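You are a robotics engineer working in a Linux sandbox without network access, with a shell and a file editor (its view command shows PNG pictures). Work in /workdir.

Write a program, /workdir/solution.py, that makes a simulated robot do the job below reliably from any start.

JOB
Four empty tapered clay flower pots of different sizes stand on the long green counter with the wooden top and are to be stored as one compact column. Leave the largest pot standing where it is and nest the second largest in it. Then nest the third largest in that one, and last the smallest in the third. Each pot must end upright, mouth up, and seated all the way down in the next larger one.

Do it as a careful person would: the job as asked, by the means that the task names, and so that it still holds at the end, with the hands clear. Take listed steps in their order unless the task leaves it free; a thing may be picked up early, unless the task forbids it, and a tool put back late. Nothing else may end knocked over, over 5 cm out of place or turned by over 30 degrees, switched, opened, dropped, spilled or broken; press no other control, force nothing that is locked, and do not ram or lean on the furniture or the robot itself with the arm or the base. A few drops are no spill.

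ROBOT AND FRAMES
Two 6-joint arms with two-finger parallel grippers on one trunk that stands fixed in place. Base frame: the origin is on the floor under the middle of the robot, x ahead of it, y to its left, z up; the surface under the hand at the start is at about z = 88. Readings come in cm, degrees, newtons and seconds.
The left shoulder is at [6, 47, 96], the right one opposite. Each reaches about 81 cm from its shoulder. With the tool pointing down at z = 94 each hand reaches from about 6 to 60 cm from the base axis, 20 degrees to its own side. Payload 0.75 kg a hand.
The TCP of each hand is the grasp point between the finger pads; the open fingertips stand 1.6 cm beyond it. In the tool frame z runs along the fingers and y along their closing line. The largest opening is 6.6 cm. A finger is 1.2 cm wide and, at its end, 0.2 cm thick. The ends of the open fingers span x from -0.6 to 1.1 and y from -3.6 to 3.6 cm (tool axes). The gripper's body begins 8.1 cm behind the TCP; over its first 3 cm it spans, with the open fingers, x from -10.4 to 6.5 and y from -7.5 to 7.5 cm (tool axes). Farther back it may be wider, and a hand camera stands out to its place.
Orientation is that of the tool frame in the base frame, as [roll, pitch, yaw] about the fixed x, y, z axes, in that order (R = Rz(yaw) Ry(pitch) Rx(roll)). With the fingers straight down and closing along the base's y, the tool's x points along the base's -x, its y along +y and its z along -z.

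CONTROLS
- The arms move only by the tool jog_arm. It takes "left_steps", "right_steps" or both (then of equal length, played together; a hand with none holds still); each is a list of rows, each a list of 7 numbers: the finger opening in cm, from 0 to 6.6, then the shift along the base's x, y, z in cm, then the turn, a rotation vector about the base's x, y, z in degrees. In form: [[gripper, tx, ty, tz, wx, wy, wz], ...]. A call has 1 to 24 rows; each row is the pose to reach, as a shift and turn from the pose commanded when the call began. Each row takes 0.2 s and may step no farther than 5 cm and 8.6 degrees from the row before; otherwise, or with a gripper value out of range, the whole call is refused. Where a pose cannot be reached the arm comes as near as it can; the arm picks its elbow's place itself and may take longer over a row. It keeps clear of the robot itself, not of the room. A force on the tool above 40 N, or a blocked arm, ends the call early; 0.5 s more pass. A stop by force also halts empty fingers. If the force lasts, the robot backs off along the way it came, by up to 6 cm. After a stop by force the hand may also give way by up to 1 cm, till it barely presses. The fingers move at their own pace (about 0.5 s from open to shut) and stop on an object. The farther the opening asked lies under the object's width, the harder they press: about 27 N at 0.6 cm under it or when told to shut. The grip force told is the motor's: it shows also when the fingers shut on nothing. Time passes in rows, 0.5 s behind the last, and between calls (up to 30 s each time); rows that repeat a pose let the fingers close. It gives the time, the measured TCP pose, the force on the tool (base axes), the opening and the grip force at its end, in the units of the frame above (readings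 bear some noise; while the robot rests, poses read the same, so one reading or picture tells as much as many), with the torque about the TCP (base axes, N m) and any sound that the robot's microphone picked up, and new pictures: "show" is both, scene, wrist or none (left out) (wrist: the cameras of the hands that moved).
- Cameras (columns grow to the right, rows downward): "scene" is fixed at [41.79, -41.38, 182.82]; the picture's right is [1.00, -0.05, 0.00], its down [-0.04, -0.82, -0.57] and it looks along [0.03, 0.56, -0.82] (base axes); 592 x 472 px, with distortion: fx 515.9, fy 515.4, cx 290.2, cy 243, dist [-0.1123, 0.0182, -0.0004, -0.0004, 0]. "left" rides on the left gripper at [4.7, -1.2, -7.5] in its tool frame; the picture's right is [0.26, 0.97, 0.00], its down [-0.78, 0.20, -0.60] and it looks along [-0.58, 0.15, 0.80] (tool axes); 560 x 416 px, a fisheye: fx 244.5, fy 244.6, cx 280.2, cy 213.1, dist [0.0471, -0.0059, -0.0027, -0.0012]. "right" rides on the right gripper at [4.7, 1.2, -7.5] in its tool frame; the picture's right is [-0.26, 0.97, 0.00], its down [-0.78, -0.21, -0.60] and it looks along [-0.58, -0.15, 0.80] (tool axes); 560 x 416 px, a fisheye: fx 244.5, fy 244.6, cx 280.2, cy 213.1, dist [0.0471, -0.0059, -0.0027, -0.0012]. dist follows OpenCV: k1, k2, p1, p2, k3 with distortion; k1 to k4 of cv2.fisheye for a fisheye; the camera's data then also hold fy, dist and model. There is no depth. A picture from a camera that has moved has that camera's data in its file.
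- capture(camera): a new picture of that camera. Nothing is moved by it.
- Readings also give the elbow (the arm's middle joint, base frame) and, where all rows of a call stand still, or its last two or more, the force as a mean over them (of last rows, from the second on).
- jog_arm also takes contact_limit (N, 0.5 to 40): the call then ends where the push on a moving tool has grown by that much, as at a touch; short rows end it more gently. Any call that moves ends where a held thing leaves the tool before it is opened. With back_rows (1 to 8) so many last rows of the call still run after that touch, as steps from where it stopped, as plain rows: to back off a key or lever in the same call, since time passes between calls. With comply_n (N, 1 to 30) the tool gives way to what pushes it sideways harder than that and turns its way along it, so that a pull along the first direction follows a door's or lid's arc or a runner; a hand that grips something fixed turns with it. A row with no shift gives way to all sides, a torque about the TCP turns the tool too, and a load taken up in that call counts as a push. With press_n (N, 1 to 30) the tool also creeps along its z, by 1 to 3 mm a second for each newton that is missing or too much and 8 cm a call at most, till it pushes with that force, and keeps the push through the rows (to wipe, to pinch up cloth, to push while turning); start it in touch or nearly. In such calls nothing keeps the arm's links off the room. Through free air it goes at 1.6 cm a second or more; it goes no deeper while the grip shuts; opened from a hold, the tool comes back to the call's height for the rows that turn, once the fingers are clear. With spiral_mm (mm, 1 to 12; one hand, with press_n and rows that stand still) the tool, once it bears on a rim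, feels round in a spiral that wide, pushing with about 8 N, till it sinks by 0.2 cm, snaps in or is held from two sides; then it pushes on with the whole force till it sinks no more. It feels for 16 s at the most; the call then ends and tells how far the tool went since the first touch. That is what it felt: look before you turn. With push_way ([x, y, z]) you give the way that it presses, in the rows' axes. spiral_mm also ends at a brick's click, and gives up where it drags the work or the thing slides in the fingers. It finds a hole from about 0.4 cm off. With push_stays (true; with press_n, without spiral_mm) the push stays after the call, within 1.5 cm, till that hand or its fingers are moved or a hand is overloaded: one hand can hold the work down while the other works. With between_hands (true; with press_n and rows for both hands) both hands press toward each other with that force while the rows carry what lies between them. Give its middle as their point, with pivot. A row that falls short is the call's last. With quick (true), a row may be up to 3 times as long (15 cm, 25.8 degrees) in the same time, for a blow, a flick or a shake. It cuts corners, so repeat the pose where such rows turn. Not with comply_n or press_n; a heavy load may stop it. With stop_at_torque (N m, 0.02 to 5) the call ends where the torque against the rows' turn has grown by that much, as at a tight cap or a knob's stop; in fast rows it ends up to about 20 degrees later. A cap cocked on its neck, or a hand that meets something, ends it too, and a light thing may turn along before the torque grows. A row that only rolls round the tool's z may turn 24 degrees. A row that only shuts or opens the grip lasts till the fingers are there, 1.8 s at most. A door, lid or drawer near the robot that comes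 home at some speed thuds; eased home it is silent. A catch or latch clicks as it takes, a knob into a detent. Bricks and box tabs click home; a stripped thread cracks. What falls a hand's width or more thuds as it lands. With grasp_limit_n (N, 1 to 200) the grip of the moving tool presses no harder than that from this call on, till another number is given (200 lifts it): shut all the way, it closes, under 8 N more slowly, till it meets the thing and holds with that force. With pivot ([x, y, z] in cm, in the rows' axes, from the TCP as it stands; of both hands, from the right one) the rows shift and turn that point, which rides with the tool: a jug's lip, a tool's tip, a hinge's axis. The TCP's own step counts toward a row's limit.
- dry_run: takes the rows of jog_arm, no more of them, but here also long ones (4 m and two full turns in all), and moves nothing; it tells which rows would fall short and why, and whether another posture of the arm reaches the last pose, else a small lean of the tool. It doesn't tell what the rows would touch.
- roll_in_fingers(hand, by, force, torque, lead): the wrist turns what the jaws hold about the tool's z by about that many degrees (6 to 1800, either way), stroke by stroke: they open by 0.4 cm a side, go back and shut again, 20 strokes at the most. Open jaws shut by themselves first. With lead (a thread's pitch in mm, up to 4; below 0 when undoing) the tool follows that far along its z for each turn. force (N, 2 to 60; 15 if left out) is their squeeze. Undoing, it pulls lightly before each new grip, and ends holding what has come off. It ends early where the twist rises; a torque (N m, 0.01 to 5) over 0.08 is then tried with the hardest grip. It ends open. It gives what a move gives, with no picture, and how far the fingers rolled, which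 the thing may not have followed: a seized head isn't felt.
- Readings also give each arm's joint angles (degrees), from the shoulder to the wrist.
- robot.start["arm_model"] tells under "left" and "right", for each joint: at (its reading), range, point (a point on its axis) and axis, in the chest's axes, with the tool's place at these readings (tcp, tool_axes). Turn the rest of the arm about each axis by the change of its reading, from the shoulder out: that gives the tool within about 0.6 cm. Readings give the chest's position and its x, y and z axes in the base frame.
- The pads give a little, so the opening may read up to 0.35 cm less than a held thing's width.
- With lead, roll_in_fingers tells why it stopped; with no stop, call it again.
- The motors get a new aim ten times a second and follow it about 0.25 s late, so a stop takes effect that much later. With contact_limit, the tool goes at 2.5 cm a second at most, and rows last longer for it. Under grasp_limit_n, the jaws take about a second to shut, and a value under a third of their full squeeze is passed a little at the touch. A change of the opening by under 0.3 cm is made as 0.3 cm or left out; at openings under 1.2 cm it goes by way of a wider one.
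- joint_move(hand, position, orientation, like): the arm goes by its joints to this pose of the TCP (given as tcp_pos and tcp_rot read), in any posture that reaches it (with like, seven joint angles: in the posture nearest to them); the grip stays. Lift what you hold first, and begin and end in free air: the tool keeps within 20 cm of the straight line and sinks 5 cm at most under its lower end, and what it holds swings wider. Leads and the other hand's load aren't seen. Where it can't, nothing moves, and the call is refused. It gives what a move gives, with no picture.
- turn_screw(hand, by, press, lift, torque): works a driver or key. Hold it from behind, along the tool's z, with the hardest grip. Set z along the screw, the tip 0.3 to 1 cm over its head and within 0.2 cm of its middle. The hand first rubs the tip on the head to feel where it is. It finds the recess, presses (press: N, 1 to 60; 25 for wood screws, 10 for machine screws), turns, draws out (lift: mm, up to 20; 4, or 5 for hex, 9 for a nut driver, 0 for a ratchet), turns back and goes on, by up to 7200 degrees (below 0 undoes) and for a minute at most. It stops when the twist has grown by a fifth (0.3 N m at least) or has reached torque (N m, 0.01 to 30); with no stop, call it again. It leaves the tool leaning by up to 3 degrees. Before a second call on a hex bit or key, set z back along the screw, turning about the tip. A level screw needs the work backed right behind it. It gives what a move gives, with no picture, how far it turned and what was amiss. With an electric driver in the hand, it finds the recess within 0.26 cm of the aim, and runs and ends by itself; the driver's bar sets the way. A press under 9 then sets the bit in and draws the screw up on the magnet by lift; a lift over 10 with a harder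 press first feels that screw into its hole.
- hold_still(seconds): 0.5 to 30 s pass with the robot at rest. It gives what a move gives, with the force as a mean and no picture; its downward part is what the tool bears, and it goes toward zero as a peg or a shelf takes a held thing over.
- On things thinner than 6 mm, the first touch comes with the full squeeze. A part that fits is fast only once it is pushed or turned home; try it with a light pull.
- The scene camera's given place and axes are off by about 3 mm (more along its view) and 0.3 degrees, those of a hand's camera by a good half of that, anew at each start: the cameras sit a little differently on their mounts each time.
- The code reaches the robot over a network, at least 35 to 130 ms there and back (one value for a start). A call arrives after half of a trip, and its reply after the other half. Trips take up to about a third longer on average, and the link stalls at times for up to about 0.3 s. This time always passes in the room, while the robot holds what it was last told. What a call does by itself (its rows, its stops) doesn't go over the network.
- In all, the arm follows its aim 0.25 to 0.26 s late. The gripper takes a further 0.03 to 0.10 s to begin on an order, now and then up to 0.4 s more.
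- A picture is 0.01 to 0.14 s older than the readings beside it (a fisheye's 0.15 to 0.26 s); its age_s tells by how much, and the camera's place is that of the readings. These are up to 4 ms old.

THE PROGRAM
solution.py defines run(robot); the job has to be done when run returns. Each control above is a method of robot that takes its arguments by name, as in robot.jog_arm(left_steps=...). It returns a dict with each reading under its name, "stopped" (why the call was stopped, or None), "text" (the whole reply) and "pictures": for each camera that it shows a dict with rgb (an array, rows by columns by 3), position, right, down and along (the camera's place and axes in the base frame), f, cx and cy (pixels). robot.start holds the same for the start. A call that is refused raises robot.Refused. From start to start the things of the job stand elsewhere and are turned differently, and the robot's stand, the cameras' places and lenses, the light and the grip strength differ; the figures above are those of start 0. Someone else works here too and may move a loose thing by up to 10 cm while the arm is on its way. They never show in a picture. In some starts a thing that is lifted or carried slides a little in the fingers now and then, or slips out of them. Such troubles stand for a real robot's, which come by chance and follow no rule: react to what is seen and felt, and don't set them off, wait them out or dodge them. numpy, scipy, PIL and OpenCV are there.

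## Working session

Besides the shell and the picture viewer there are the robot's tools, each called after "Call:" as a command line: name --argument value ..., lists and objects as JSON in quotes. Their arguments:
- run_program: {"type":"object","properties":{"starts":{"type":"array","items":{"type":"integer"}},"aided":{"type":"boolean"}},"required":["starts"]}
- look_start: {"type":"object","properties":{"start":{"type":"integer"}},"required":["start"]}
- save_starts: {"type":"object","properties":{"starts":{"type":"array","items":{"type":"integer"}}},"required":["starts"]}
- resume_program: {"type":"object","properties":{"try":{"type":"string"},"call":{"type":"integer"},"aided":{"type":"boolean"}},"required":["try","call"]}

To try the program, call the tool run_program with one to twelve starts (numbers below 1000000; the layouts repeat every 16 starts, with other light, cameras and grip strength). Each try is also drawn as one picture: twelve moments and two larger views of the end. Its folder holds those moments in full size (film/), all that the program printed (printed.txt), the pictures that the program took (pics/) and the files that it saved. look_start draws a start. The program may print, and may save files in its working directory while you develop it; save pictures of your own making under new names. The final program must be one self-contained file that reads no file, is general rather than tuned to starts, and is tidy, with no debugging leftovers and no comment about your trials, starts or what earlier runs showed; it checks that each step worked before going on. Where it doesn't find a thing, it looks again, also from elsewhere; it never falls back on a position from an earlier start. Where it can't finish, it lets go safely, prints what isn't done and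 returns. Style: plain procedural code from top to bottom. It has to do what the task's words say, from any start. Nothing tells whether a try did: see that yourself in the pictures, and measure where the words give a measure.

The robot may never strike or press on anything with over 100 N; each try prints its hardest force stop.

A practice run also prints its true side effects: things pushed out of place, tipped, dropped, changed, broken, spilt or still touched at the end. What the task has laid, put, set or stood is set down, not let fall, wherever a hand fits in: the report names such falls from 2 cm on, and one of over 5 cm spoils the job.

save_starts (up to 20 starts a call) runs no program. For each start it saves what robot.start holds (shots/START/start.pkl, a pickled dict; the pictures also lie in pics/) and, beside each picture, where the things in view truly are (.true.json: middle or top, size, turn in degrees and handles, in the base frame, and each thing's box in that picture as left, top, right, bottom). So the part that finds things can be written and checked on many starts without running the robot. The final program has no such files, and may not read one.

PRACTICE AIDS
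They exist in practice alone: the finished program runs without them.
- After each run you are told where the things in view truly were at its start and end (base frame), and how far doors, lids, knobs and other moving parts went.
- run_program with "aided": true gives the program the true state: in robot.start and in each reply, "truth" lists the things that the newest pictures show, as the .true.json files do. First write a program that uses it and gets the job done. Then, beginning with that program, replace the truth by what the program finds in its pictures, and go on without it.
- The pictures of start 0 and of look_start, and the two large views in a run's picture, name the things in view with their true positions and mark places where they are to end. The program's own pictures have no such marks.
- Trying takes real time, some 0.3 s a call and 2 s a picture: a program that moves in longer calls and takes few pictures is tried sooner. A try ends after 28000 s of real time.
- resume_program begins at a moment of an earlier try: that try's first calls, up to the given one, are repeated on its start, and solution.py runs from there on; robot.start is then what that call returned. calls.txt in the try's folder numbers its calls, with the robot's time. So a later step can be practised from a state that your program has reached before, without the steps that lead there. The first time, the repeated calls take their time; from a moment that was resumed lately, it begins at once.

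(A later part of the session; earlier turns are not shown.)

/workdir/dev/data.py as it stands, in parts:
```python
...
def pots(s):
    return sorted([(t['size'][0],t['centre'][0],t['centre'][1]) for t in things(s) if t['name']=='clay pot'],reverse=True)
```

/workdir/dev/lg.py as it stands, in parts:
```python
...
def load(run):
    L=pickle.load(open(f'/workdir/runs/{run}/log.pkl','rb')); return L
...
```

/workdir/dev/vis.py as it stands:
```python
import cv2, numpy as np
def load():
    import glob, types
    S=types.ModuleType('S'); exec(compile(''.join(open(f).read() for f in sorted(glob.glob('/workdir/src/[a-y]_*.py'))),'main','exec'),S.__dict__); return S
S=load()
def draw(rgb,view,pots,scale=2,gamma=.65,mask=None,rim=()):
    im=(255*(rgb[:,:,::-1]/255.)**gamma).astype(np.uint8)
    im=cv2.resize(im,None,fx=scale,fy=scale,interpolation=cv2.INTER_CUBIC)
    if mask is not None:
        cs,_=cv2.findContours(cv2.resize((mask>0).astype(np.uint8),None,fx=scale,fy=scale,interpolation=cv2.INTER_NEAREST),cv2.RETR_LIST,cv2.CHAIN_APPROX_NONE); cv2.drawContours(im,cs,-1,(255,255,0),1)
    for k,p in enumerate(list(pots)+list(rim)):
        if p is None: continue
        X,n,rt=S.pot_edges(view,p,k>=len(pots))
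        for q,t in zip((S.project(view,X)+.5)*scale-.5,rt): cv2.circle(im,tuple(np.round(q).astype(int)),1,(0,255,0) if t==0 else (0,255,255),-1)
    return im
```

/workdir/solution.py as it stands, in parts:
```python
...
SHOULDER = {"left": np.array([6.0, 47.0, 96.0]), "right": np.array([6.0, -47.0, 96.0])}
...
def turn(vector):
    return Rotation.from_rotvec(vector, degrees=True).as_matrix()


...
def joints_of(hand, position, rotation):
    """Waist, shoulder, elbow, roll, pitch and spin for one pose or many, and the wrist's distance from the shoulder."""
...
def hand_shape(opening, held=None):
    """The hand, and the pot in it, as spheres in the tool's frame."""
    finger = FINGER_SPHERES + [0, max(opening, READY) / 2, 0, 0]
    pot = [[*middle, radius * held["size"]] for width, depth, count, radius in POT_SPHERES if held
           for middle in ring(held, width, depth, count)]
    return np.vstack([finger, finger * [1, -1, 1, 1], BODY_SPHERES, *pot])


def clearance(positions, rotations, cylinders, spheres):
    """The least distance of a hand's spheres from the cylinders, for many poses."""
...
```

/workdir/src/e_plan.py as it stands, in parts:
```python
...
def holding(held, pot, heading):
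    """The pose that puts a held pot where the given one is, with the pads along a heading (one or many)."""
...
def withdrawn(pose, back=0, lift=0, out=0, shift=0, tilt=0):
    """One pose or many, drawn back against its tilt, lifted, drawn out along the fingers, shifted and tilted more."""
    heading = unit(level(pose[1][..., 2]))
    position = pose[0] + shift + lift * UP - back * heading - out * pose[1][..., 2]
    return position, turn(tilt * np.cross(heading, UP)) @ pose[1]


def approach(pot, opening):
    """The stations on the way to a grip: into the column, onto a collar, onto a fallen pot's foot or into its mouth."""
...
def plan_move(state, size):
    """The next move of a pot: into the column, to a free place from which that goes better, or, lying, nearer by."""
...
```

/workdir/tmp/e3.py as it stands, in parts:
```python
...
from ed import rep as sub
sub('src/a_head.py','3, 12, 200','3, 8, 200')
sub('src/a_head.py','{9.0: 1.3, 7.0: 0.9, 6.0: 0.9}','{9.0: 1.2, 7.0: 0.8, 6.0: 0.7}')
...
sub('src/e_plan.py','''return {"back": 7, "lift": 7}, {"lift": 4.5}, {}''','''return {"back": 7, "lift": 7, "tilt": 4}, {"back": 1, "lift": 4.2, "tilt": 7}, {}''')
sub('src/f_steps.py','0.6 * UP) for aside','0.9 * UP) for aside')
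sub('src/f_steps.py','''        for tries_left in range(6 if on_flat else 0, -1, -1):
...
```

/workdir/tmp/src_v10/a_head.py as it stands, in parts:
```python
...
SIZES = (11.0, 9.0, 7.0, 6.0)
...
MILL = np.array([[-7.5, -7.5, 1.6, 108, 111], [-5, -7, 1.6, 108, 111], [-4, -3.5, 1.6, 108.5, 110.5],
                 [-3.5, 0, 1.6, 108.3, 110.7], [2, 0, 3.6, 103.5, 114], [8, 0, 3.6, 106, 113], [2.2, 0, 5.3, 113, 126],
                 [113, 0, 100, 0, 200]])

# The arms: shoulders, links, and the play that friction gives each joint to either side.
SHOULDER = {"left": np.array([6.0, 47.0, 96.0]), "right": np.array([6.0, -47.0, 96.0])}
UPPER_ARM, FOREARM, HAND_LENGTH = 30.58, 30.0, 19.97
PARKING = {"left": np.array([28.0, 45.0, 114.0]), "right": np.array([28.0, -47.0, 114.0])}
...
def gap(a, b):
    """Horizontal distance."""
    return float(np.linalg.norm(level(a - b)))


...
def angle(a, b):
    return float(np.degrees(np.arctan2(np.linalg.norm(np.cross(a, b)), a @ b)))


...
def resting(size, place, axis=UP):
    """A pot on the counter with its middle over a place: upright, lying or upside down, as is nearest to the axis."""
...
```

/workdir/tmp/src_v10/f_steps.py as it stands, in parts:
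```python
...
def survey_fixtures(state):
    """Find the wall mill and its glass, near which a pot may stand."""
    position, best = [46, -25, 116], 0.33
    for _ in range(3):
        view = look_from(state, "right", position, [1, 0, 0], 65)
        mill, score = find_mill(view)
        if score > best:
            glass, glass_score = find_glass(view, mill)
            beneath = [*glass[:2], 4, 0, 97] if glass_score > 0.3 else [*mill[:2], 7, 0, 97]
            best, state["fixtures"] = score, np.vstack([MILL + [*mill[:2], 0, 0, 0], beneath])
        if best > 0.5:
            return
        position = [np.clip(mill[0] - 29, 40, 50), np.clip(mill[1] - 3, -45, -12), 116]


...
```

View /workdir/tmp/a.png

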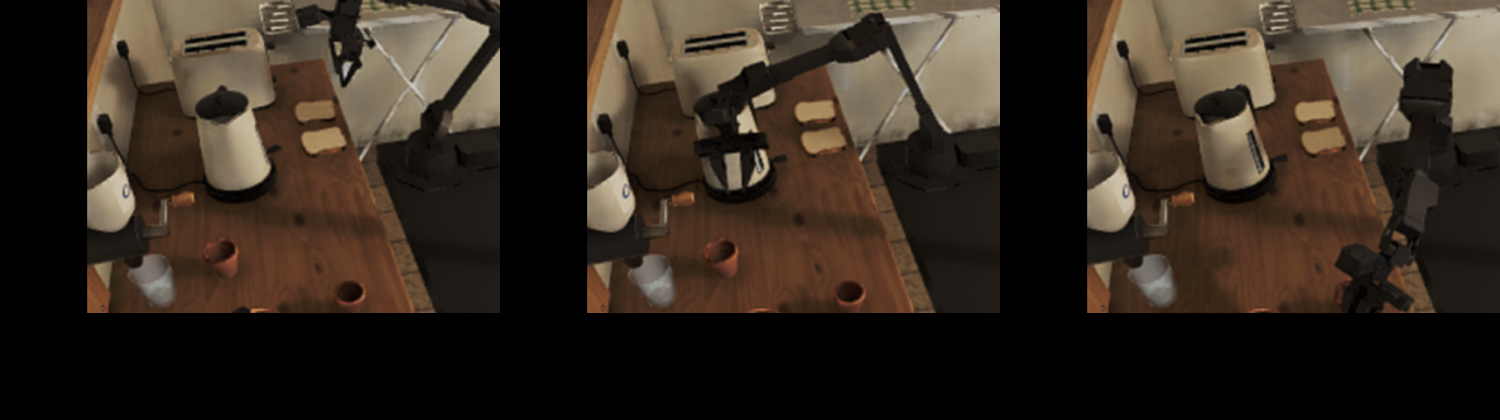

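```bash
cd /workdir && python - <<'E'
import pickle,glob,json,numpy as np
from collections import defaultdict
R=defaultdict(list)
for f in sorted(glob.glob('runs/*/log.pkl'))[::3]:
    try: L=pickle.load(open(f,'rb'))
    except Exception as e: continue
    T={}
    for e in L:
        if e[0]=='view' and e[4]:
            for t in e[4]:
                if t['name']!='clay pot' and 'centre' in t: T.setdefault((t['name'],round(t['centre'][1]/5) if 'bread' in t['name'] else 0),t)
    m=T.get(('coffee mill crank',0))
    if not m: continue
    for (n,_),t in T.items():
        R[n].append((np.r_[np.array(t['centre'][:2])-m['centre'][:2],t['centre'][2]],t.get('size'),t.get('yaw')))
for n,v in R.items():
    a=np.array([x[0] for x in v]); print(n,len(v),np.round(np.median(a,0),1),np.round(a.std(0),2),v[0][1],v[0][2])
E
ls runs | wc -l; ls runs/*/log.pkl | wc -l; python - <<'E'
import pickle,glob
f=sorted(glob.glob('/workdir/runs/03*/log.pkl'))[-1]
L=pickle.load(open(f,'rb'))
for e in L:
    if e[0]=='call': print(e[:3],{k:(v if not isinstance(v,list) else len(v)) for k,v in e[3].items()},list(e[4].keys())); break
E
```

```text
batter jug 42 [-28.6  73.6  93. ] [0.04 0.   0.  ] [12.7, 7.9, 10.1] 30.0
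coffee mill crank 42 [  0.    0.  109.5] [0. 0. 0.] None None
kettle lid 36 [-10.4 -34.7 109.5] [0.05 0.   0.  ] None None
kettle 35 [-10.5 -37.5  99.4] [0.05 0.   0.  ] [21.9, 15.6, 19.6] -90.0
grounds glass 42 [ 6.6  2.3 92.3] [1.6  1.99 0.  ] [8.0, 7.8, 8.5] -90.0
Bougies drawer 36 [-16.3  -1.2  75.6] [0.05 0.   0.  ] None None
kettle base 37 [-10.5 -34.4  89.1] [0.05 0.   0.  ] [17.9, 17.9, 2.3] -90.0
kettle switch 30 [-20.2 -39.9  91.8] [0.02 0.   0.  ] None None
slice of bread 36 [-33.1 -44.2  88.7] [0.05 7.07 0.  ] None None
cream jug 37 [-2.9 66.4 94. ] [0.05 0.   0.  ] [13.7, 8.8, 12.1] 10.0
jam jar 5 [ 11.4  29.4 146.4] [0. 0. 0.] [7.2, 7.0, 8.8] -76.0
waffle iron lid 32 [-17.7 100.8  98. ] [0.04 0.   0.  ] None None
waffle iron 31 [-16.  100.8  92.7] [0.04 0.   0.  ] [22.0, 19.0, 9.5] -90.0
Bouchons drawer 34 [-16.3  58.8  75.6] [0.05 0.   0.  ] None None
Serviettes drawer 18 [-16.4  58.8  63.7] [0.05 0.   0.  ] None None
waffle iron switch 16 [-27.2 106.8  91.2] [0.04 0.   0.  ] None None
Moules drawer 28 [-16.4  -1.2  63.7] [0.05 0.   0.  ] None None
kettle base cord 5 [ 11.8 -39.8  90.6] [0.04 0.   0.  ] None None
kettle base plug 1 [ 19.2 -44.2 104. ] [0. 0. 0.] [3.6, 4.0, 4.3] -90.0
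mug 6 [  9.5 -11.2 146.7] [0.04 0.   0.  ] [11.6, 7.8, 9.5] 110.0
182
143
('call', 3, 'jog_arm') {'right_steps': 3, 'grasp_limit_n': 200} ['stopped', 'text', 'clock', 'left_tcp_pos', 'left_tcp_rot', 'left_contact_force', 'left_mean force', 'left_ft_torque', 'left_opening', 'left_grip_force', 'left_joint angles', 'left_elbow', 'right_tcp_pos', 'right_tcp_rot', 'right_contact_force', 'right_mean force', 'right_ft_torque', 'right_opening', 'right_grip_force', 'right_joint angles', 'right_elbow', "right joints allow a turn about the tool's z of", 'chest position', 'chest axes']
```

```bash
cd /workdir && python - <<'E'
from PIL import Image
ims=[Image.open(p).convert('RGB') for p in ('runs/045_start105/pics/007_right.png','runs/045_start105/pics/011_right.png','runs/045_start109/pics/000_scene.png','runs/045_start105/pics/000_scene.png')]
out=Image.new('RGB',(1184,890))
for i,im in enumerate(ims): out.paste(im,(592*(i%2),418*(i//2)))
out.save('tmp/b.png')
E
```

```text
(no output)
```

View /workdir/tmp/b.png

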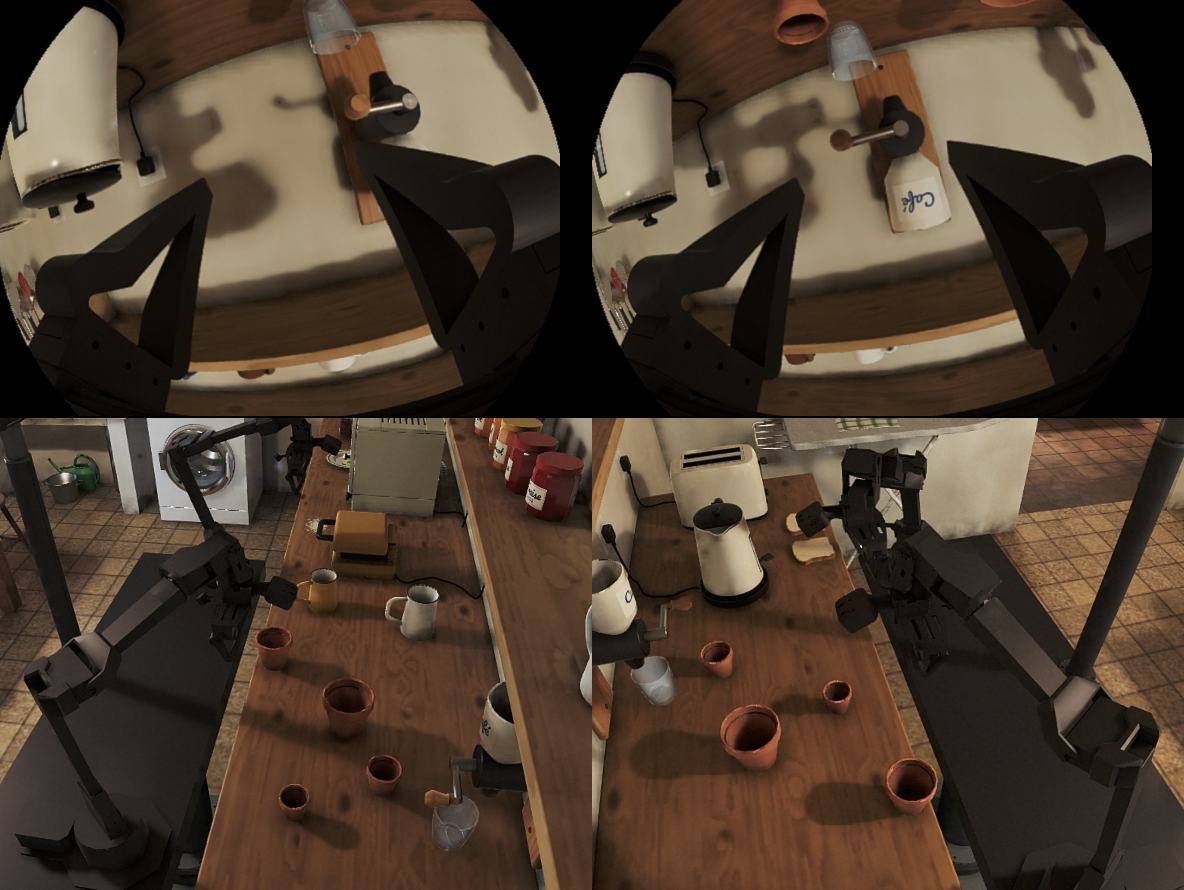

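```bash
cd /workdir && cat > dev/t_near.py <<'E'
import pickle,glob,sys,numpy as np
sys.path.insert(0,'/workdir')
import solution as S
from scipy.spatial.transform import Rotation as Ro
THINGS={'kettle':[[-10.5,-34.4,6.5,0,110],[-10.5,-34.4,8.2,0,97],[-10.5,-34.4,1.5,0,113],[-10.5,-28,1.5,105,109.5],[-10.5,-44,3,0,110]],
 'batter':[[-28.6,73.6,5.5,0,98.1]],'cream':[[-2.9,66.4,6,0,100.1]],'waffle':[[-16,100.8,13,0,99]]}
for f in sorted(sum([glob.glob(f'/workdir/runs/{a}*/log.pkl') for a in sys.argv[1:]],[])):
    L=pickle.load(open(f,'rb')); m=None
    for e in L:
        if e[0]=='view' and e[4]:
            for t in e[4]:
                if t['name']=='coffee mill crank' and 'centre' in t: m=np.array(t['centre'])
    if m is None: continue
    prev=None; best={}
    for e in L:
        if e[0]!='call': continue
        k,o=e[3],e[4]
        for h in S.HANDS:
            rows=k.get(h+'_steps')
            if rows and prev is not None:
                p0=np.array(prev[h+'_tcp_pos']); R0=Ro.from_euler('xyz',prev[h+'_tcp_rot'],degrees=True).as_matrix(); rows=np.array(rows)
                P=p0+rows[:,1:4]; R=S.turn(rows[:,4:7])@R0
                sp=S.hand_shape(rows[0,0])
                J=S.joints_of(h,P,R)[0]
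                elbow=S.SHOULDER[h]+Ro.from_euler('ZY',J[:,:2],degrees=True).apply(S.UPPER_ARM*S.UP); wrist=P-S.HAND_LENGTH*R[:,:,2]
                fore=np.concatenate([elbow+s*(wrist-elbow) for s in np.linspace(0,1,8)])
                for n,c in THINGS.items():
                    c=np.array(c,float)+[m[0],m[1],0,0,0]
                    d=S.clearance(P,R,c,sp).min(); d2=S.clearance(fore,np.tile(np.eye(3),(len(fore),1,1)),c,np.array([[0,0,0,3.5]])).min()
                    for nn,dd in((n,d),(n+'_fore',d2)):
                        if dd<best.get(nn,(99,))[0]: best[nn]=(dd,e[1])
        prev=o
    s=' '.join(f'{n}:{d:.1f}@{c}' for n,(d,c) in best.items() if d<5)
    if s: print(f.split('/')[-2],'L',int(f.split('start')[1].split('/')[0])%16,s)
E
python dev/t_near.py 01 02 03 04 2>&1 | tail -90
```

```text
016_start6 L 6 kettle:-0.3@63 kettle_fore:-0.0@63
027_start13 L 13 batter:3.2@26 cream:-1.3@37
031_start6 L 6 kettle:-4.2@143 kettle_fore:-3.2@143
032_start33 L 1 batter:4.6@130 cream:2.9@131 cream_fore:3.7@131
036_start57 L 9 kettle:-3.6@83 kettle_fore:-2.6@84
043_start48 L 0 batter:0.7@27
044_start13 L 13 batter_fore:4.0@45 cream:1.2@33 cream_fore:4.1@30
044_start2 L 2 batter_fore:4.9@31
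044_start3 L 3 cream:1.8@87 cream_fore:2.6@83
044_start4 L 4 batter_fore:3.1@23 cream:4.4@20
044_start5 L 5 cream:2.5@114 cream_fore:4.0@114
```

```bash
cd /workdir && cat dev/t_plan.py; echo ------; cat dev/t_cover2.py; echo -----; cat dev/t_path.py; ls shots | tr '\n' ' '
```

```text
from vis import S; from data import *; import time,sys
np.set_printoptions(suppress=True,precision=1,linewidth=200)
TP={0:(74.7,-15,3.5,-4.9),1:(69.7,-30,3.5,4),2:(74.7,-30,1.4,0),3:(69.7,-20,0,0),4:(74.7,-25,3.5,-3.9),5:(74.7,-15,3.5,-3.8),6:(74.7,-25,3.5,-4.2),7:(74.7,-30,3.5,-3.1),8:(69.7,-30,0,0),9:(69.7,-10,3.5,-4.5),10:(79.7,-10,3.5,-4.8),11:(74.7,-15,0,0),12:(69.7,-20,0,0),13:(69.7,-40,-.6,0),14:(69.7,-20,0,0),15:(69.7,-30,0,0)}
for s in range(16):
    x,y,gx,gy=TP[s]
    st={'pots':{D:S.resting(D,np.array([a,b,0])) for D,a,b in pots(s)},'flat':np.array([.8,.6,0]),'rims':{11.0:0,9.0:-.95,7.0:-2.25},'fixtures':np.vstack([S.MILL+[x,y,0,0,0],[x+gx,y+gy,4,0,97]])}
    o=f'{s:2d}'; t=time.time()
    for D in S.SIZES[1:]:
        for k in range(3):
            m=S.plan_move(st,D)
            if m is None: o+=' NONE'; break
            p=st['pots'][D]; P=S.holding(m['held'],p,m['pick_heading']); c=min(S.clearance(P[0]+l*S.UP,P[1],S.obstacles(st,[D])) for l in (0,3.5))
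            az=lambda v:np.degrees(np.arctan2(v[1],v[0]))
            o+=f" | {D:.0f}{m['hand'][0]} t{S.angle(S.UP,-m['held']['axis']):.0f} c{m['cost']:.0f} clr{c:.0f}"+('' if m['nesting'] else f" ->{m['goal']['mouth'][:2]}")
            if m['nesting']: del st['pots'][D]; break
            st['pots'][D]=m['goal']
    print(o,f'{time.time()-t:.1f}s')
------
import os; os.environ['OMP_NUM_THREADS']=os.environ['OPENBLAS_NUM_THREADS']='1'
from vis import S; import numpy as np,sys,time,pickle
from multiprocessing import Pool
LAY=[(58.9,3.8,30,75,-15),(50.3,-6,25,69,-30),(53.8,-7.7,30,75,-30),(48.1,-1.5,25,69,-20),(52.5,.2,30,74,-25),(54.9,.4,30,75,-15),(59.2,-5.1,30,75,-25),(50.7,-10.3,30,75,-30),(46.6,-5,25,69,-30),(54,6.4,25,70,-10),(60,5.7,35,80,-10),(52.9,2.9,30,74,-14),(45,6.1,25,70,-20),(48.3,-14.5,25,69,-38),(48,-4.6,25,70,-21),(45.5,-12.3,25,69,-30)]
RMAX=11 if "near" in sys.argv else 19
INV='inv' in sys.argv
def case(k):
    d=np.random.default_rng(k); x,y,front,mx,my=LAY[k%16]; size=[6.,7.,9.][k%3]
    while True:
        r=d.uniform(4.5+.5*size,RMAX); a=d.uniform(75,285); p=np.array([x,y,0])+r*S.turn(a*S.UP)[:,0]
        if p[0]>front+4: break
    az=d.uniform(0,360); pot=S.resting(size,p,-S.UP if INV else S.turn(az*S.UP)[:,0])
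    rims={11.:0,9.:-.92,7.:-2.17}
    return {'pots':{11.:S.resting(11.,np.array([x,y,0.])),size:pot},'flat':S.turn(d.uniform(0,45)*S.UP)[:,0],'front':front,'failed':[],'rims':{s:h for s,h in rims.items() if s>size},'fixtures':np.vstack([S.MILL+[mx,my,0,0,0],[mx+3,my-3,4,0,97]])},size,f'{k:3d} D{size:.0f} at {p[:2].round()} r{r:.0f} a{a:.0f} az{az:.0f}'
def job(k):
    st,size,txt=case(k); t=time.time(); cs=[]
    for n in range(6):
        m=S.plan_move(st,size)
        if m is None: return False,cs,txt+' NONE',time.time()-t
        cs.append(m['cost']); txt+=f" | {m['hand'][0]} {'foot' if m['opening']>5 else 'push' if m['opening']<1 else 'coll'} t{S.angle(S.UP,-m['held']['axis']):.0f} c{m['cost']:.0f}"
        if S.is_upright(m['goal']): return True,cs,txt,time.time()-t
        st['pots'][size]=m['goal']
    return False,cs,txt+' LOOP',time.time()-t
if __name__=='__main__':
    N=int(sys.argv[1]); R=Pool(2).map(job,range(N),1)
    for r in R:
        if 'all' in sys.argv or not r[0] or max(r[1])>55: print(r[2])
    ok=[r for r in R if r[0]]
    print('ok',len(ok),'of',N,'hard',sum(max(r[1])>55 for r in ok),'moves',np.bincount([len(r[1]) for r in ok]),'time',np.mean([r[3] for r in R]).round(1))
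-----
# offline: the travels of a planned move, with a perfect arm; worst strain, counter clearance and obstacle clearance
from t_cover2 import *
def job(k):
    st,size,txt=case(k); st['lean']={h:np.eye(3) for h in S.HANDS}; st['aim']={}; st['reading']={}; pose={}
    for h in S.HANDS: pose[h]=(S.PARKING[h],S.tilted(np.eye(3)[0],15)); st['reading'][h+'_opening']=6.6
    S.hand_pose=lambda s,h:pose[h]
    def reach(s,h,path,*a):
        P=S.subdivide([pose[h]]+path,1.5,4.); p=np.array([q[0] for q in P]); R=np.array([q[1] for q in P]); pose[h]=path[-1]
        J,stretch=S.joints_of(h,p,R); sp=S.hand_shape(s['reading'][h+'_opening'],s.get('held'))
        out.append(f"[st{stretch.max():.1f} sp{J[:,5].min():.0f}..{J[:,5].max():.0f} p{J[:,4].min():.0f}..{J[:,4].max():.0f} r{np.abs(J[:,3]).max():.0f} z{S.clearance(p,R,S.COUNTER_TOP,sp).min():.1f} o{S.clearance(p,R,S.obstacles(s),sp).min():.1f} up{p[:,2].max()-p[-1,2]:.0f}]"); return True
    S.reach=reach; out=[]
    for n in range(4):
        m=S.plan_move(st,size)
        if m is None: out.append('NONE'); break
        h=m['hand']; pot=st['pots'][size]; st['reading'][h+'_opening']=m['opening']; st['held']=None
        g=S.holding(m['held'],pot,m['pick_heading']); out.append(f"\n     {h[0]} o{m['opening']} c{m['cost']:.0f}")
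        if not S.travel(st,h,S.withdrawn(g,**S.approach(pot,m['opening'])[0])): out.append('REFUSED')
        pose[h]=S.shifted(g,2.2*S.UP); del st['pots'][size]; st['held']=m['held']; st['reading'][h+'_opening']=0.4 if m['opening']<4 else .75*size
        if not S.travel(st,h,S.shifted(S.holding(m['held'],m['goal'],m['put_heading']),2.2*S.UP),m['held']): out.append('REFUSED')
        st['pots'][size]=m['goal']; pose[h]=S.shifted(pose[h],3*S.UP)
        if S.is_upright(m['goal']): break
    return txt+' '.join(out)
if __name__=='__main__':
    for r in Pool(2).map(job,range(int(sys.argv[1])),1): print(r)
0 1 10 11 12 13 14 15 16 17 18 19 2 20 21 22 23 24 25 26 27 28 29 3 30 31 34 37 38 4 45 5 6 7 8 9 
```

```bash
cd /workdir && python - <<'E'
import sys
sys.path.insert(0,'dev')
s=open('src/a_head.py').read()
a='''                 [113, 0, 100, 0, 200]])
'''
b='''                 [113, 0, 100, 0, 200]])

# The same for the parts of the counter to either side of the mill that the kettle and the jugs take up.
KEEP_OUT = np.array([[-10.5, -36, 8.5, 0, 112], [-3, 66.5, 6.5, 0, 100.5], [-28.5, 73.5, 6, 0, 98.5]])
'''
assert a in s
open('src/a_head.py','w').write(s.replace(a,b))
s=open('src/f_steps.py').read()
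a='''np.vstack([MILL + [*mill[:2], 0, 0, 0], beneath])'''
b='''np.vstack([np.vstack([MILL, KEEP_OUT]) + [*mill[:2], 0, 0, 0], beneath])'''
assert a in s
open('src/f_steps.py','w').write(s.replace(a,b))
E
python build.py; cat dev/vis.py | head -8; cat dev/data.py | head -20
cat > dev/t_plan2.py <<'E'
import os; os.environ['OMP_NUM_THREADS']=os.environ['OPENBLAS_NUM_THREADS']='1'
from vis import S; from data import *; import time,sys
from multiprocessing import Pool
np.set_printoptions(suppress=True,precision=1,linewidth=200)
TP={0:(74.7,-15,3.5,-4.9),1:(69.7,-30,3.5,4),2:(74.7,-30,1.4,0),3:(69.7,-20,0,0),4:(74.7,-25,3.5,-3.9),5:(74.7,-15,3.5,-3.8),6:(74.7,-25,3.5,-4.2),7:(74.7,-30,3.5,-3.1),8:(69.7,-30,0,0),9:(69.7,-10,3.5,-4.5),10:(79.7,-10,3.5,-4.8),11:(74.7,-15,0,0),12:(69.7,-20,0,0),13:(69.7,-40,-.6,0),14:(69.7,-20,0,0),15:(69.7,-30,0,0)}
KET=np.array([[-10.5,-34.4,6.5,0,110],[-10.5,-34.4,8.2,0,97],[-10.5,-34.4,1.5,0,113],[-10.5,-28,1.5,105,109.5],[-10.5,-44,3,0,110]])
def job(a):
    s,keep=a; x,y,gx,gy=TP[s]
    F=np.vstack([S.MILL,S.KEEP_OUT]) if keep else S.MILL
    st={'pots':{D:S.resting(D,np.array([a,b,0])) for D,a,b in pots(s)},'flat':np.array([.8,.6,0]),'front':x-44.7,'failed':[],'rims':{11.0:0,9.0:-.95,7.0:-2.25},'fixtures':np.vstack([F+[x,y,0,0,0],[x+gx,y+gy,4,0,97]])}
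    o=f'{s:2d} {keep:d}'
    for D in S.SIZES[1:]:
        for k in range(3):
            m=S.plan_move(st,D)
            if m is None: o+=' NONE'; break
            p=st['pots'][D]; P=S.holding(m['held'],p,m['pick_heading']); W=[S.withdrawn(P,**w) for w in S.approach(p,3.0)]; sp=S.hand_shape(3.0)
            c=min(S.clearance(*w,S.MILL+[x,y,0,0,0],sp) for w in W); ck=min(S.clearance(*w,KET+[x,y,0,0,0],sp) for w in W)
            o+=f" | {D:.0f}{m['hand'][0]} t{S.angle(S.UP,-m['held']['axis']):.0f} h{np.degrees(np.arctan2(*m['pick_heading'][1::-1])):.0f} c{m['cost']:.0f}"+(f" mill{c:.1f}" if c<5 else '')+(f" ket{ck:.1f}" if ck<6 else '')+('' if m['nesting'] else " ->")
            if m['nesting']: del st['pots'][D]; break
            st['pots'][D]=m['goal']
    return o
R=Pool(2).map(job,[(s,k) for s in range(16) for k in (0,1)],1)
for a,b in zip(R[::2],R[1::2]):
    print(a)
    if a[4:]!=b[4:]: print(b)
E
cd dev && time python t_plan2.py
```

```text
1352 lines
import cv2, numpy as np
def load():
    import glob, types
    S=types.ModuleType('S'); exec(compile(''.join(open(f).read() for f in sorted(glob.glob('/workdir/src/[a-y]_*.py'))),'main','exec'),S.__dict__); return S
S=load()
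def draw(rgb,view,pots,scale=2,gamma=.65,mask=None,rim=()):
    im=(255*(rgb[:,:,::-1]/255.)**gamma).astype(np.uint8)
    im=cv2.resize(im,None,fx=scale,fy=scale,interpolation=cv2.INTER_CUBIC)
import json, pickle, numpy as np
def start(s): return pickle.load(open(f'/workdir/shots/{s}/start.pkl','rb'))
def things(s):
    seen={}
    for c in ['scene','left','right']:
        t=json.load(open(f'/workdir/shots/{s}/pics/000_{c}.true.json'))
        for th in t['things']:
            if 'centre' in th: seen[(th['name'],tuple(th['centre']))]=th
    return list(seen.values())
def pots(s):
    return sorted([(t['size'][0],t['centre'][0],t['centre'][1]) for t in things(s) if t['name']=='clay pot'],reverse=True)
 0 0 | 9l t48 h-54 c17 | 7r t51 h30 c8 mill3.1 -> | 7l t45 h-54 c17 | 6l t48 h-66 c18
 1 0 | 9r t27 h60 c10 | 7r t27 h24 c11 | 6r t24 h30 c9
 2 0 | 9r t33 h48 c12 | 7r t48 h12 c21 mill1.9 | 6r t30 h18 c11
 3 0 | 9l t39 h-48 c14 | 7r t30 h48 c16 mill2.0 | 6r t30 h54 c11
 4 0 | 9l t42 h-66 c15 | 7r t45 h36 c16 | 6r t39 h42 c15
 5 0 | 9l t45 h-54 c17 | 7r t45 h30 c17 | 6l t45 h-60 c16
 6 0 | 9r t48 h54 c17 | 7r t48 h6 c17 mill3.4 | 6r t45 h30 c16
 7 0 | 9r t21 h60 c8 | 7r t33 h30 c12 mill2.9 | 6r t21 h36 c7
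 8 0 | 9r t21 h90 c8 | 7r t21 h18 c8 mill4.6 | 6r t21 h24 c8
 9 0 | 9l t33 h-54 c12 | 7r t54 h42 c10 mill3.0 -> | 7l t33 h-54 c12 | 6l t30 h-60 c11
10 0 | 9l t45 h-54 c17 | 7r t69 h-0 c17 mill2.6 -> | 7l t45 h-54 c17 | 6r t21 h48 c3 -> | 6l t45 h-54 c16
11 0 | 9l t36 h-60 c14 | 7r t48 h24 c17 | 6l t36 h-66 c13
12 0 | 9l t21 h-54 c7 | 7r t39 h30 c15 | 6l t21 h-60 c7
13 0 | 9r t21 h60 c8 | 7r t21 h24 c7 | 6r t21 h18 c8
14 0 | 9l t45 h-48 c16 | 7r t27 h30 c10 | 6r t24 h42 c9
15 0 | 9r t24 h36 c9 | 7r t45 h36 c17 mill3.8 | 6r t21 h42 c7
real	0m14.788s
user	0m25.629s
sys	0m2.968s
```

```bash
cd /workdir && grep -nE "find_mill|find_glass|plan_move|travel|reach:|pinch:" runs/036_start57/trace.txt | head -30; grep -nE "find_mill|find_glass|plan_move|travel|reach:|pinch:" runs/031_start6/trace.txt | head -30; python - <<'E'
import pickle,numpy as np
np.set_printoptions(suppress=True,precision=1,linewidth=200)
for f,lo,hi in (('036_start57',80,88),('031_start6',140,147)):
    L=pickle.load(open(f'/workdir/runs/{f}/log.pkl','rb')); print(f)
    for e in L:
        if e[0]=='call' and lo<=e[1]<=hi:
            h='right'; print(e[1],[k for k in e[3] if 'steps' in k],len(e[3].get(h+'_steps',[])),e[4][h+'_tcp_pos'],e[4][h+'_tcp_rot'],e[4][h+'_contact_force'],e[4]['stopped'])
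E
```

```text
4:#5 find_mill: [70.5 -9.0 -2.1 -1.0 -0.4] 0.43
5:#5 find_glass: [73.0 -14.0] 0.55
7:#8 find_mill: [69.4 -9.5 -1.6 -2.1 -0.0] 0.63
8:#8 find_glass: [73.4 -14.0] 0.73
9:#8 plan_pinch: left c12 t33 h-18
20:#23 pinch: True
25:#27 plan_move: 9.0 left t33 s-1 o3.0 c12 h-54>-63 nest True goal [53.8 5.8 99.1]
50:#58 pinch: True
75:#77 plan_move: 7.0 right t57 s1 o3.0 c11 h78>72 nest False goal [36.0 14.0 94.3]
78:#88 reach: failed miss [-0.2 -0.3 -1.9] close_in<pinch<pick
80:#89 pinch: False
82:#89 plan_move: 7.0 right t54 s-1 o3.0 c12 h-36>0 nest False goal [32.0 8.0 94.3]
91:#99 pinch: True
101:#110 plan_move: 7.0 left t33 s-1 o3.0 c12 h-60>-63 nest True goal [53.8 5.8 97.5]
117:#131 pinch: True
142:#150 plan_move: 6.0 left t33 s-1 o3.0 c12 h-60>-63 nest True goal [53.8 5.7 96.3]
167:#182 pinch: True
4:#4 find_mill: [74.9 -24.6 -3.1 -1.4 -0.4] 0.61
5:#4 find_glass: [78.9 -29.1] 0.83
6:#4 plan_pinch: right c17 t48 h54
31:#33 pinch: True
36:#37 plan_move: 9.0 right t48 s-1 o3.0 c18 h54>39 nest True goal [59.4 -3.9 98.2]
52:#59 pinch: True
74:#78 plan_pinch: right c110 t54 h36
87:#91 plan_pinch: right c116 t57 h36
100:#108 plan_pinch: right c122 t60 h42
113:#124 plan_pinch: right c160 t60 h36
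128:#141 plan_move: 7.0 right t60 s1 o3.0 c44 h78>39 nest True goal [64.6 -3.0 97.2]
144:#162 pinch: True
165:#181 plan_pinch: right c170 t60 h36
171:#192 reach: failed miss [0.1 0.0 0.9] close_in<twist<settle
178:#197 plan_pinch: right c190 t60 h36
182:#203 reach: failed miss [-0.0 -0.1 -1.1] close_in<twist<settle
189:#208 plan_pinch: right c184 t60 h36
204:#226 plan_move: 6.0 right t60 s1 o3.0 c51 h114>39 nest True goal [64.9 -3.0 95.8]
252:#283 pinch: True
036_start57
80 ['left_steps'] 0 [28.09, -47.04, 113.9] [179.9, 14.8, -179.8] [0.2, -0.4, -0.3] None
81 ['right_steps'] 3 [28.09, -47.04, 113.9] [179.9, 14.8, -179.8] [-0.4, 0.8, -1.9] None
82 ['right_steps'] 23 [55.37, -24.01, 101.1] [-178.3, 57.5, -100.1] [-5.1, 0.4, 9.3] None
83 ['right_steps'] 5 [55.37, -24.13, 100.9] [-177.3, 57.2, -98.7] [-9.2, 5.0, 13.8] None
84 ['right_steps'] 5 [55.6, -24.53, 100.87] [-178.2, 57.5, -100.3] [-13.3, 5.7, 15.4] None
86 ['right_steps'] 11 [56.69, -19.44, 93.29] [173.4, 53.1, -108.8] [6.0, 1.6, -3.4] None
87 ['right_steps'] 8 [56.43, -17.76, 98.57] [-177.2, 55.4, -99.6] [5.3, 2.2, 2.9] None
88 ['right_steps'] 6 [56.01, -18.3, 95.31] [176.9, 53.9, -104.7] [2.8, 0.0, -6.3] None
031_start6
140 ['right_steps'] 8 [59.34, -7.18, 105.71] [-172.9, 54.0, -137.7] [4.9, 3.0, 1.0] None
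142 ['right_steps'] 3 [59.35, -7.21, 105.71] [-172.6, 54.0, -137.5] [2.6, 2.9, 0.6] None
143 ['right_steps'] 17 [59.68, -40.62, 100.27] [-176.1, 59.6, -98.3] [-5.2, 3.4, -2.3] None
144 ['right_steps'] 5 [59.74, -41.18, 99.99] [-172.3, 58.2, -95.4] [-4.6, 3.8, -2.1] None
146 ['right_steps'] 11 [60.53, -34.72, 97.08] [-177.8, 57.3, -100.9] [0.2, -0.5, -2.5] None
147 ['right_steps'] 5 [60.57, -34.1, 98.26] [-175.7, 57.7, -98.3] [7.1, -1.4, 1.2] None
```

```bash
cd /workdir/dev && cat > t_plan3.py <<'E'
import os; os.environ['OMP_NUM_THREADS']=os.environ['OPENBLAS_NUM_THREADS']='1'
from vis import S; from data import *; import time,sys
from multiprocessing import Pool
np.set_printoptions(suppress=True,precision=1,linewidth=200)
TP={0:(74.7,-15,3.5,-4.9),1:(69.7,-30,3.5,4),2:(74.7,-30,1.4,0),3:(69.7,-20,0,0),4:(74.7,-25,3.5,-3.9),5:(74.7,-15,3.5,-3.8),6:(74.7,-25,3.5,-4.2),7:(74.7,-30,3.5,-3.1),8:(69.7,-30,0,0),9:(69.7,-10,3.5,-4.5),10:(79.7,-10,3.5,-4.8),11:(74.7,-15,0,0),12:(69.7,-20,0,0),13:(69.7,-40,-.6,0),14:(69.7,-20,0,0),15:(69.7,-30,0,0)}
# true things, relative to the crank's pivot (the listed crank middle lies 4.2 nearer and 3.8 to the right)
KET=np.array([[-10.5,-34.4,6.5,0,110],[-10.5,-34.4,8.2,0,97],[-10.5,-34.4,1.5,0,113],[-10.5,-28,1.5,105,109.5],[-10.5,-44,3,0,110]])+[-4.2,-3.8,0,0,0]
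def job(a):
    k,keep=a; d=np.random.default_rng(k); s=[9,6,10,0,2,7,3,15][k%8]; x,y,gx,gy=TP[s]; e=d.normal(size=2)*[1,.6]
    F=np.vstack([S.MILL,S.KEEP_OUT]) if keep else S.MILL
    st={'pots':{D:S.resting(D,np.array([a,b,0])) for D,a,b in pots(s) if D!=9},'flat':S.turn(d.uniform(0,45)*S.UP)[0],'front':x-44.7,'failed':[],'rims':{11.0:0,9.0:-.95},'fixtures':np.vstack([F+[x+e[0],y+e[1],0,0,0],[x+gx+e[0],y+gy+e[1],4,0,97]])}
    mv=np.zeros(3)
    if k>=32:
        while True:
            mv=S.turn(d.uniform(0,360)*S.UP)[0]*d.uniform(3,10); p=st['pots'][7.]['mouth']+mv
            if np.hypot(p[0]-x-gx,p[1]-y-gy)>8.5 and S.gap(p,st['pots'][11.]['mouth'])>10 and S.gap(p,st['pots'][6.]['mouth'])>8 and p[0]<x+5 and S.gap(p,S.SHOULDER['right'])<75: break
    st['pots'][7.]['mouth']+=mv
    o=f'{k} L{s} {keep:d} {mv[:2]}'; m=S.plan_move(st,7.)
    if m is None: return o+' NONE',99,9
    p=st['pots'][7.]; P=S.holding(m['held'],p,m['pick_heading']); W=[S.withdrawn(P,**w) for w in S.approach(p,3.0)]; sp=S.hand_shape(3.0)
    c=min(S.clearance(*w,S.MILL+[x,y,0,0,0],sp) for w in W); ck=min(S.clearance(*w,KET+[x,y,0,0,0],sp) for w in W)
    return o+f" | {m['hand'][0]} t{S.angle(S.UP,-m['held']['axis']):.0f} h{np.degrees(np.arctan2(*m['pick_heading'][1::-1])):.0f} c{m['cost']:.0f} mill{c:.1f} ket{ck:.1f}",m['cost'],min(c,ck)
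R=Pool(2).map(job,[(s,k) for s in range(int(sys.argv[1])) for k in (0,1)],1)
for a,b in zip(R[::2],R[1::2]):
    if a[1]!=b[1] or b[2]<1: print(a[0],'   =>',b[0].split('|')[-1])
E
python t_plan3.py 96; python - <<'E'
import pickle,glob,re,numpy as np
D=[]
for f in sorted(glob.glob('/workdir/runs/03*/log.pkl')):
    L=pickle.load(open(f,'rb')); m=None
    for e in L:
        if e[0]=='view' and e[4]:
            for t in e[4]:
                if t['name']=='coffee mill crank' and 'centre' in t: m=np.array(t['centre'])
    q=re.findall(r'find_mill: \[(\S+) (\S+) .*\] (\S+)',open(f.replace('log.pkl','trace.txt')).read())
    if m is not None and q: q=np.array(q,float); D.append(q[q[:,2].argmax(),:2]-m[:2])
D=np.array(D); print(len(D),'found pivot - listed crank middle',D.mean(0),D.std(0))
E
```

```text
4 L2 0 [0. 0.] | r t33 h42 c23 mill0.9 ket12.6    =>  r t33 h42 c23 mill0.9 ket12.6
16 L9 0 [0. 0.] | r t54 h78 c12 mill2.9 ket-1.5    =>  r t54 h60 c12 mill3.0 ket4.3
32 L9 0 [-3.5 -7. ] | r t21 h18 c3 mill4.5 ket3.3    =>  r t21 h-6 c3 mill6.4 ket4.8
40 L9 0 [ 7.3 -2.9] | r t48 h36 c10 mill3.7 ket2.4    =>  r t51 h18 c13 mill2.7 ket3.8
43 L0 0 [ 1.3 -8.2] | r t57 h48 c12 mill2.1 ket0.1    =>  r t57 h24 c14 mill1.3 ket5.3
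51 L0 0 [ 1.5 -8.4] | r t60 h48 c14 mill2.8 ket-0.5    =>  r t60 h30 c17 mill2.2 ket3.7
58 L10 0 [ 2.3 -8.6] | r t57 h12 c11 mill5.8 ket3.2    =>  r t60 h-0 c13 mill5.1 ket5.5
64 L9 0 [-3.8 -8.2] | r t21 h18 c3 mill5.7 ket2.1    =>  r t21 h-12 c4 mill6.9 ket4.6
65 L6 0 [ 1.3 -9.5] | r t45 h-0 c17 mill9.8 ket-0.2    =>  r t48 h-0 c19 mill5.1 ket6.2
72 L9 0 [ 6.  -5.3] | r t45 h18 c8 mill4.0 ket1.6    =>  r t45 h6 c11 mill2.8 ket4.6
73 L6 0 [4.5 0.4] | r t48 h36 c19 mill1.8 ket2.5    =>  r t48 h18 c21 mill1.3 ket5.6
86 L3 0 [-3.9 -4. ] | r t30 h96 c12 mill4.5 ket3.1    =>  r t30 h78 c12 mill5.1 ket5.6
89 L6 0 [ 6.7 -0.8] | r t48 h30 c20 mill3.4 ket2.3    =>  r t45 h18 c22 mill2.2 ket4.1
94 L3 0 [ 5.1 -1.5] | r t66 h84 c15 mill2.1 ket-5.2    =>  r t69 h-48 c15 mill2.4 ket19.1
51 found pivot - listed crank middle [4.24901961 4.11568627] [0.63195078 0.60855746]
```

```bash
cd /workdir && python - <<'E'
s=open('src/a_head.py').read()
a='''KEEP_OUT = np.array([[-10.5, -36, 8.5, 0, 112], [-3, 66.5, 6.5, 0, 100.5], [-28.5, 73.5, 6, 0, 98.5]])'''
b='''KEEP_OUT = np.array([[-14.5, -39, 8.5, 0, 112], [-7, 62.5, 6.5, 0, 100.5], [-33, 69.5, 6, 0, 98.5]])'''
assert a in s
open('src/a_head.py','w').write(s.replace(a,b))
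E
python build.py; cd dev; python t_plan3.py 160; python t_plan2.py | grep -B1 -E "^ ?[0-9]+ 1"
```

```text
1352 lines
4 L2 0 [0. 0.] | r t33 h42 c23 mill0.9 ket12.6    =>  r t33 h42 c23 mill0.9 ket12.6
16 L9 0 [0. 0.] | r t54 h78 c12 mill2.9 ket-1.5    =>  r t54 h42 c11 mill3.0 ket8.8
32 L9 0 [-3.5 -7. ] | r t21 h18 c3 mill4.5 ket3.3    =>  r t21 h6 c3 mill5.5 ket3.7
40 L9 0 [ 7.3 -2.9] | r t48 h36 c10 mill3.7 ket2.4    =>  r t48 h30 c10 mill3.2 ket2.7
43 L0 0 [ 1.3 -8.2] | r t57 h48 c12 mill2.1 ket0.1    =>  r t57 h36 c13 mill1.7 ket3.1
51 L0 0 [ 1.5 -8.4] | r t60 h48 c14 mill2.8 ket-0.5    =>  r t60 h36 c16 mill2.4 ket2.8
58 L10 0 [ 2.3 -8.6] | r t57 h12 c11 mill5.8 ket3.2    =>  r t57 h6 c12 mill5.4 ket4.9
64 L9 0 [-3.8 -8.2] | r t21 h18 c3 mill5.7 ket2.1    =>  r t21 h-6 c3 mill7.3 ket3.8
65 L6 0 [ 1.3 -9.5] | r t45 h-0 c17 mill9.8 ket-0.2    =>  r t48 h6 c18 mill5.5 ket5.4
72 L9 0 [ 6.  -5.3] | r t45 h18 c8 mill4.0 ket1.6    =>  r t45 h12 c8 mill3.4 ket3.0
73 L6 0 [4.5 0.4] | r t48 h36 c19 mill1.8 ket2.5    =>  r t48 h30 c20 mill1.7 ket3.1
86 L3 0 [-3.9 -4. ] | r t30 h96 c12 mill4.5 ket3.1    =>  r t30 h78 c11 mill5.1 ket5.6
89 L6 0 [ 6.7 -0.8] | r t48 h30 c20 mill3.4 ket2.3    =>  r t48 h24 c20 mill3.1 ket2.9
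94 L3 0 [ 5.1 -1.5] | r t66 h84 c15 mill2.1 ket-5.2    =>  r t69 h-48 c15 mill2.4 ket19.1
97 L6 0 [4.2 0.6] | r t45 h36 c21 mill1.2 ket2.8    =>  r t48 h30 c21 mill1.5 ket3.2
102 L3 0 [-2.3 -7.5] | r t30 h54 c12 mill2.5 ket4.6    =>  r t30 h54 c12 mill2.5 ket4.6
104 L9 0 [ 4. -4.] | r t45 h18 c8 mill3.5 ket3.2    =>  r t45 h12 c8 mill3.4 ket4.8
108 L2 0 [-2.8 -3.8] | r t30 h48 c12 mill0.7 ket8.8    =>  r t30 h48 c12 mill0.7 ket8.8
112 L9 0 [ 3.5 -0.4] | r t48 h42 c15 mill0.7 ket3.4    =>  r t48 h36 c16 mill0.6 ket3.5
122 L10 0 [ 2.2 -8.5] | r t57 h12 c11 mill5.7 ket3.4    =>  r t57 h6 c12 mill5.2 ket5.0
126 L3 0 [ 2.7 -2.6] | r t60 h90 c13 mill2.9 ket-3.6    =>  r t63 h-48 c13 mill3.0 ket17.8
139 L0 0 [ 1.1 -9. ] | r t57 h48 c13 mill2.9 ket-0.4    =>  r t60 h36 c16 mill3.1 ket2.1
141 L7 0 [ 2.8 -6.2] | r t33 h12 c16 mill0.6 ket7.4    =>  r t33 h12 c16 mill0.6 ket7.4
144 L9 0 [ 4.2 -2.8] | r t45 h36 c10 mill2.7 ket1.8    =>  r t45 h30 c10 mill2.6 ket2.1
153 L6 0 [3.5 4.4] | r t48 h-0 c28 mill0.4 ket19.9    =>  r t48 h-0 c28 mill0.4 ket19.9
154 L10 0 [ 2.9 -8.9] | r t60 h12 c12 mill6.2 ket2.7    =>  r t60 h6 c13 mill5.6 ket4.5
156 L2 0 [ 4.3 -2.1] | r t66 h48 c17 mill2.7 ket-0.3    =>  r t69 h36 c19 mill2.6 ket4.0
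```

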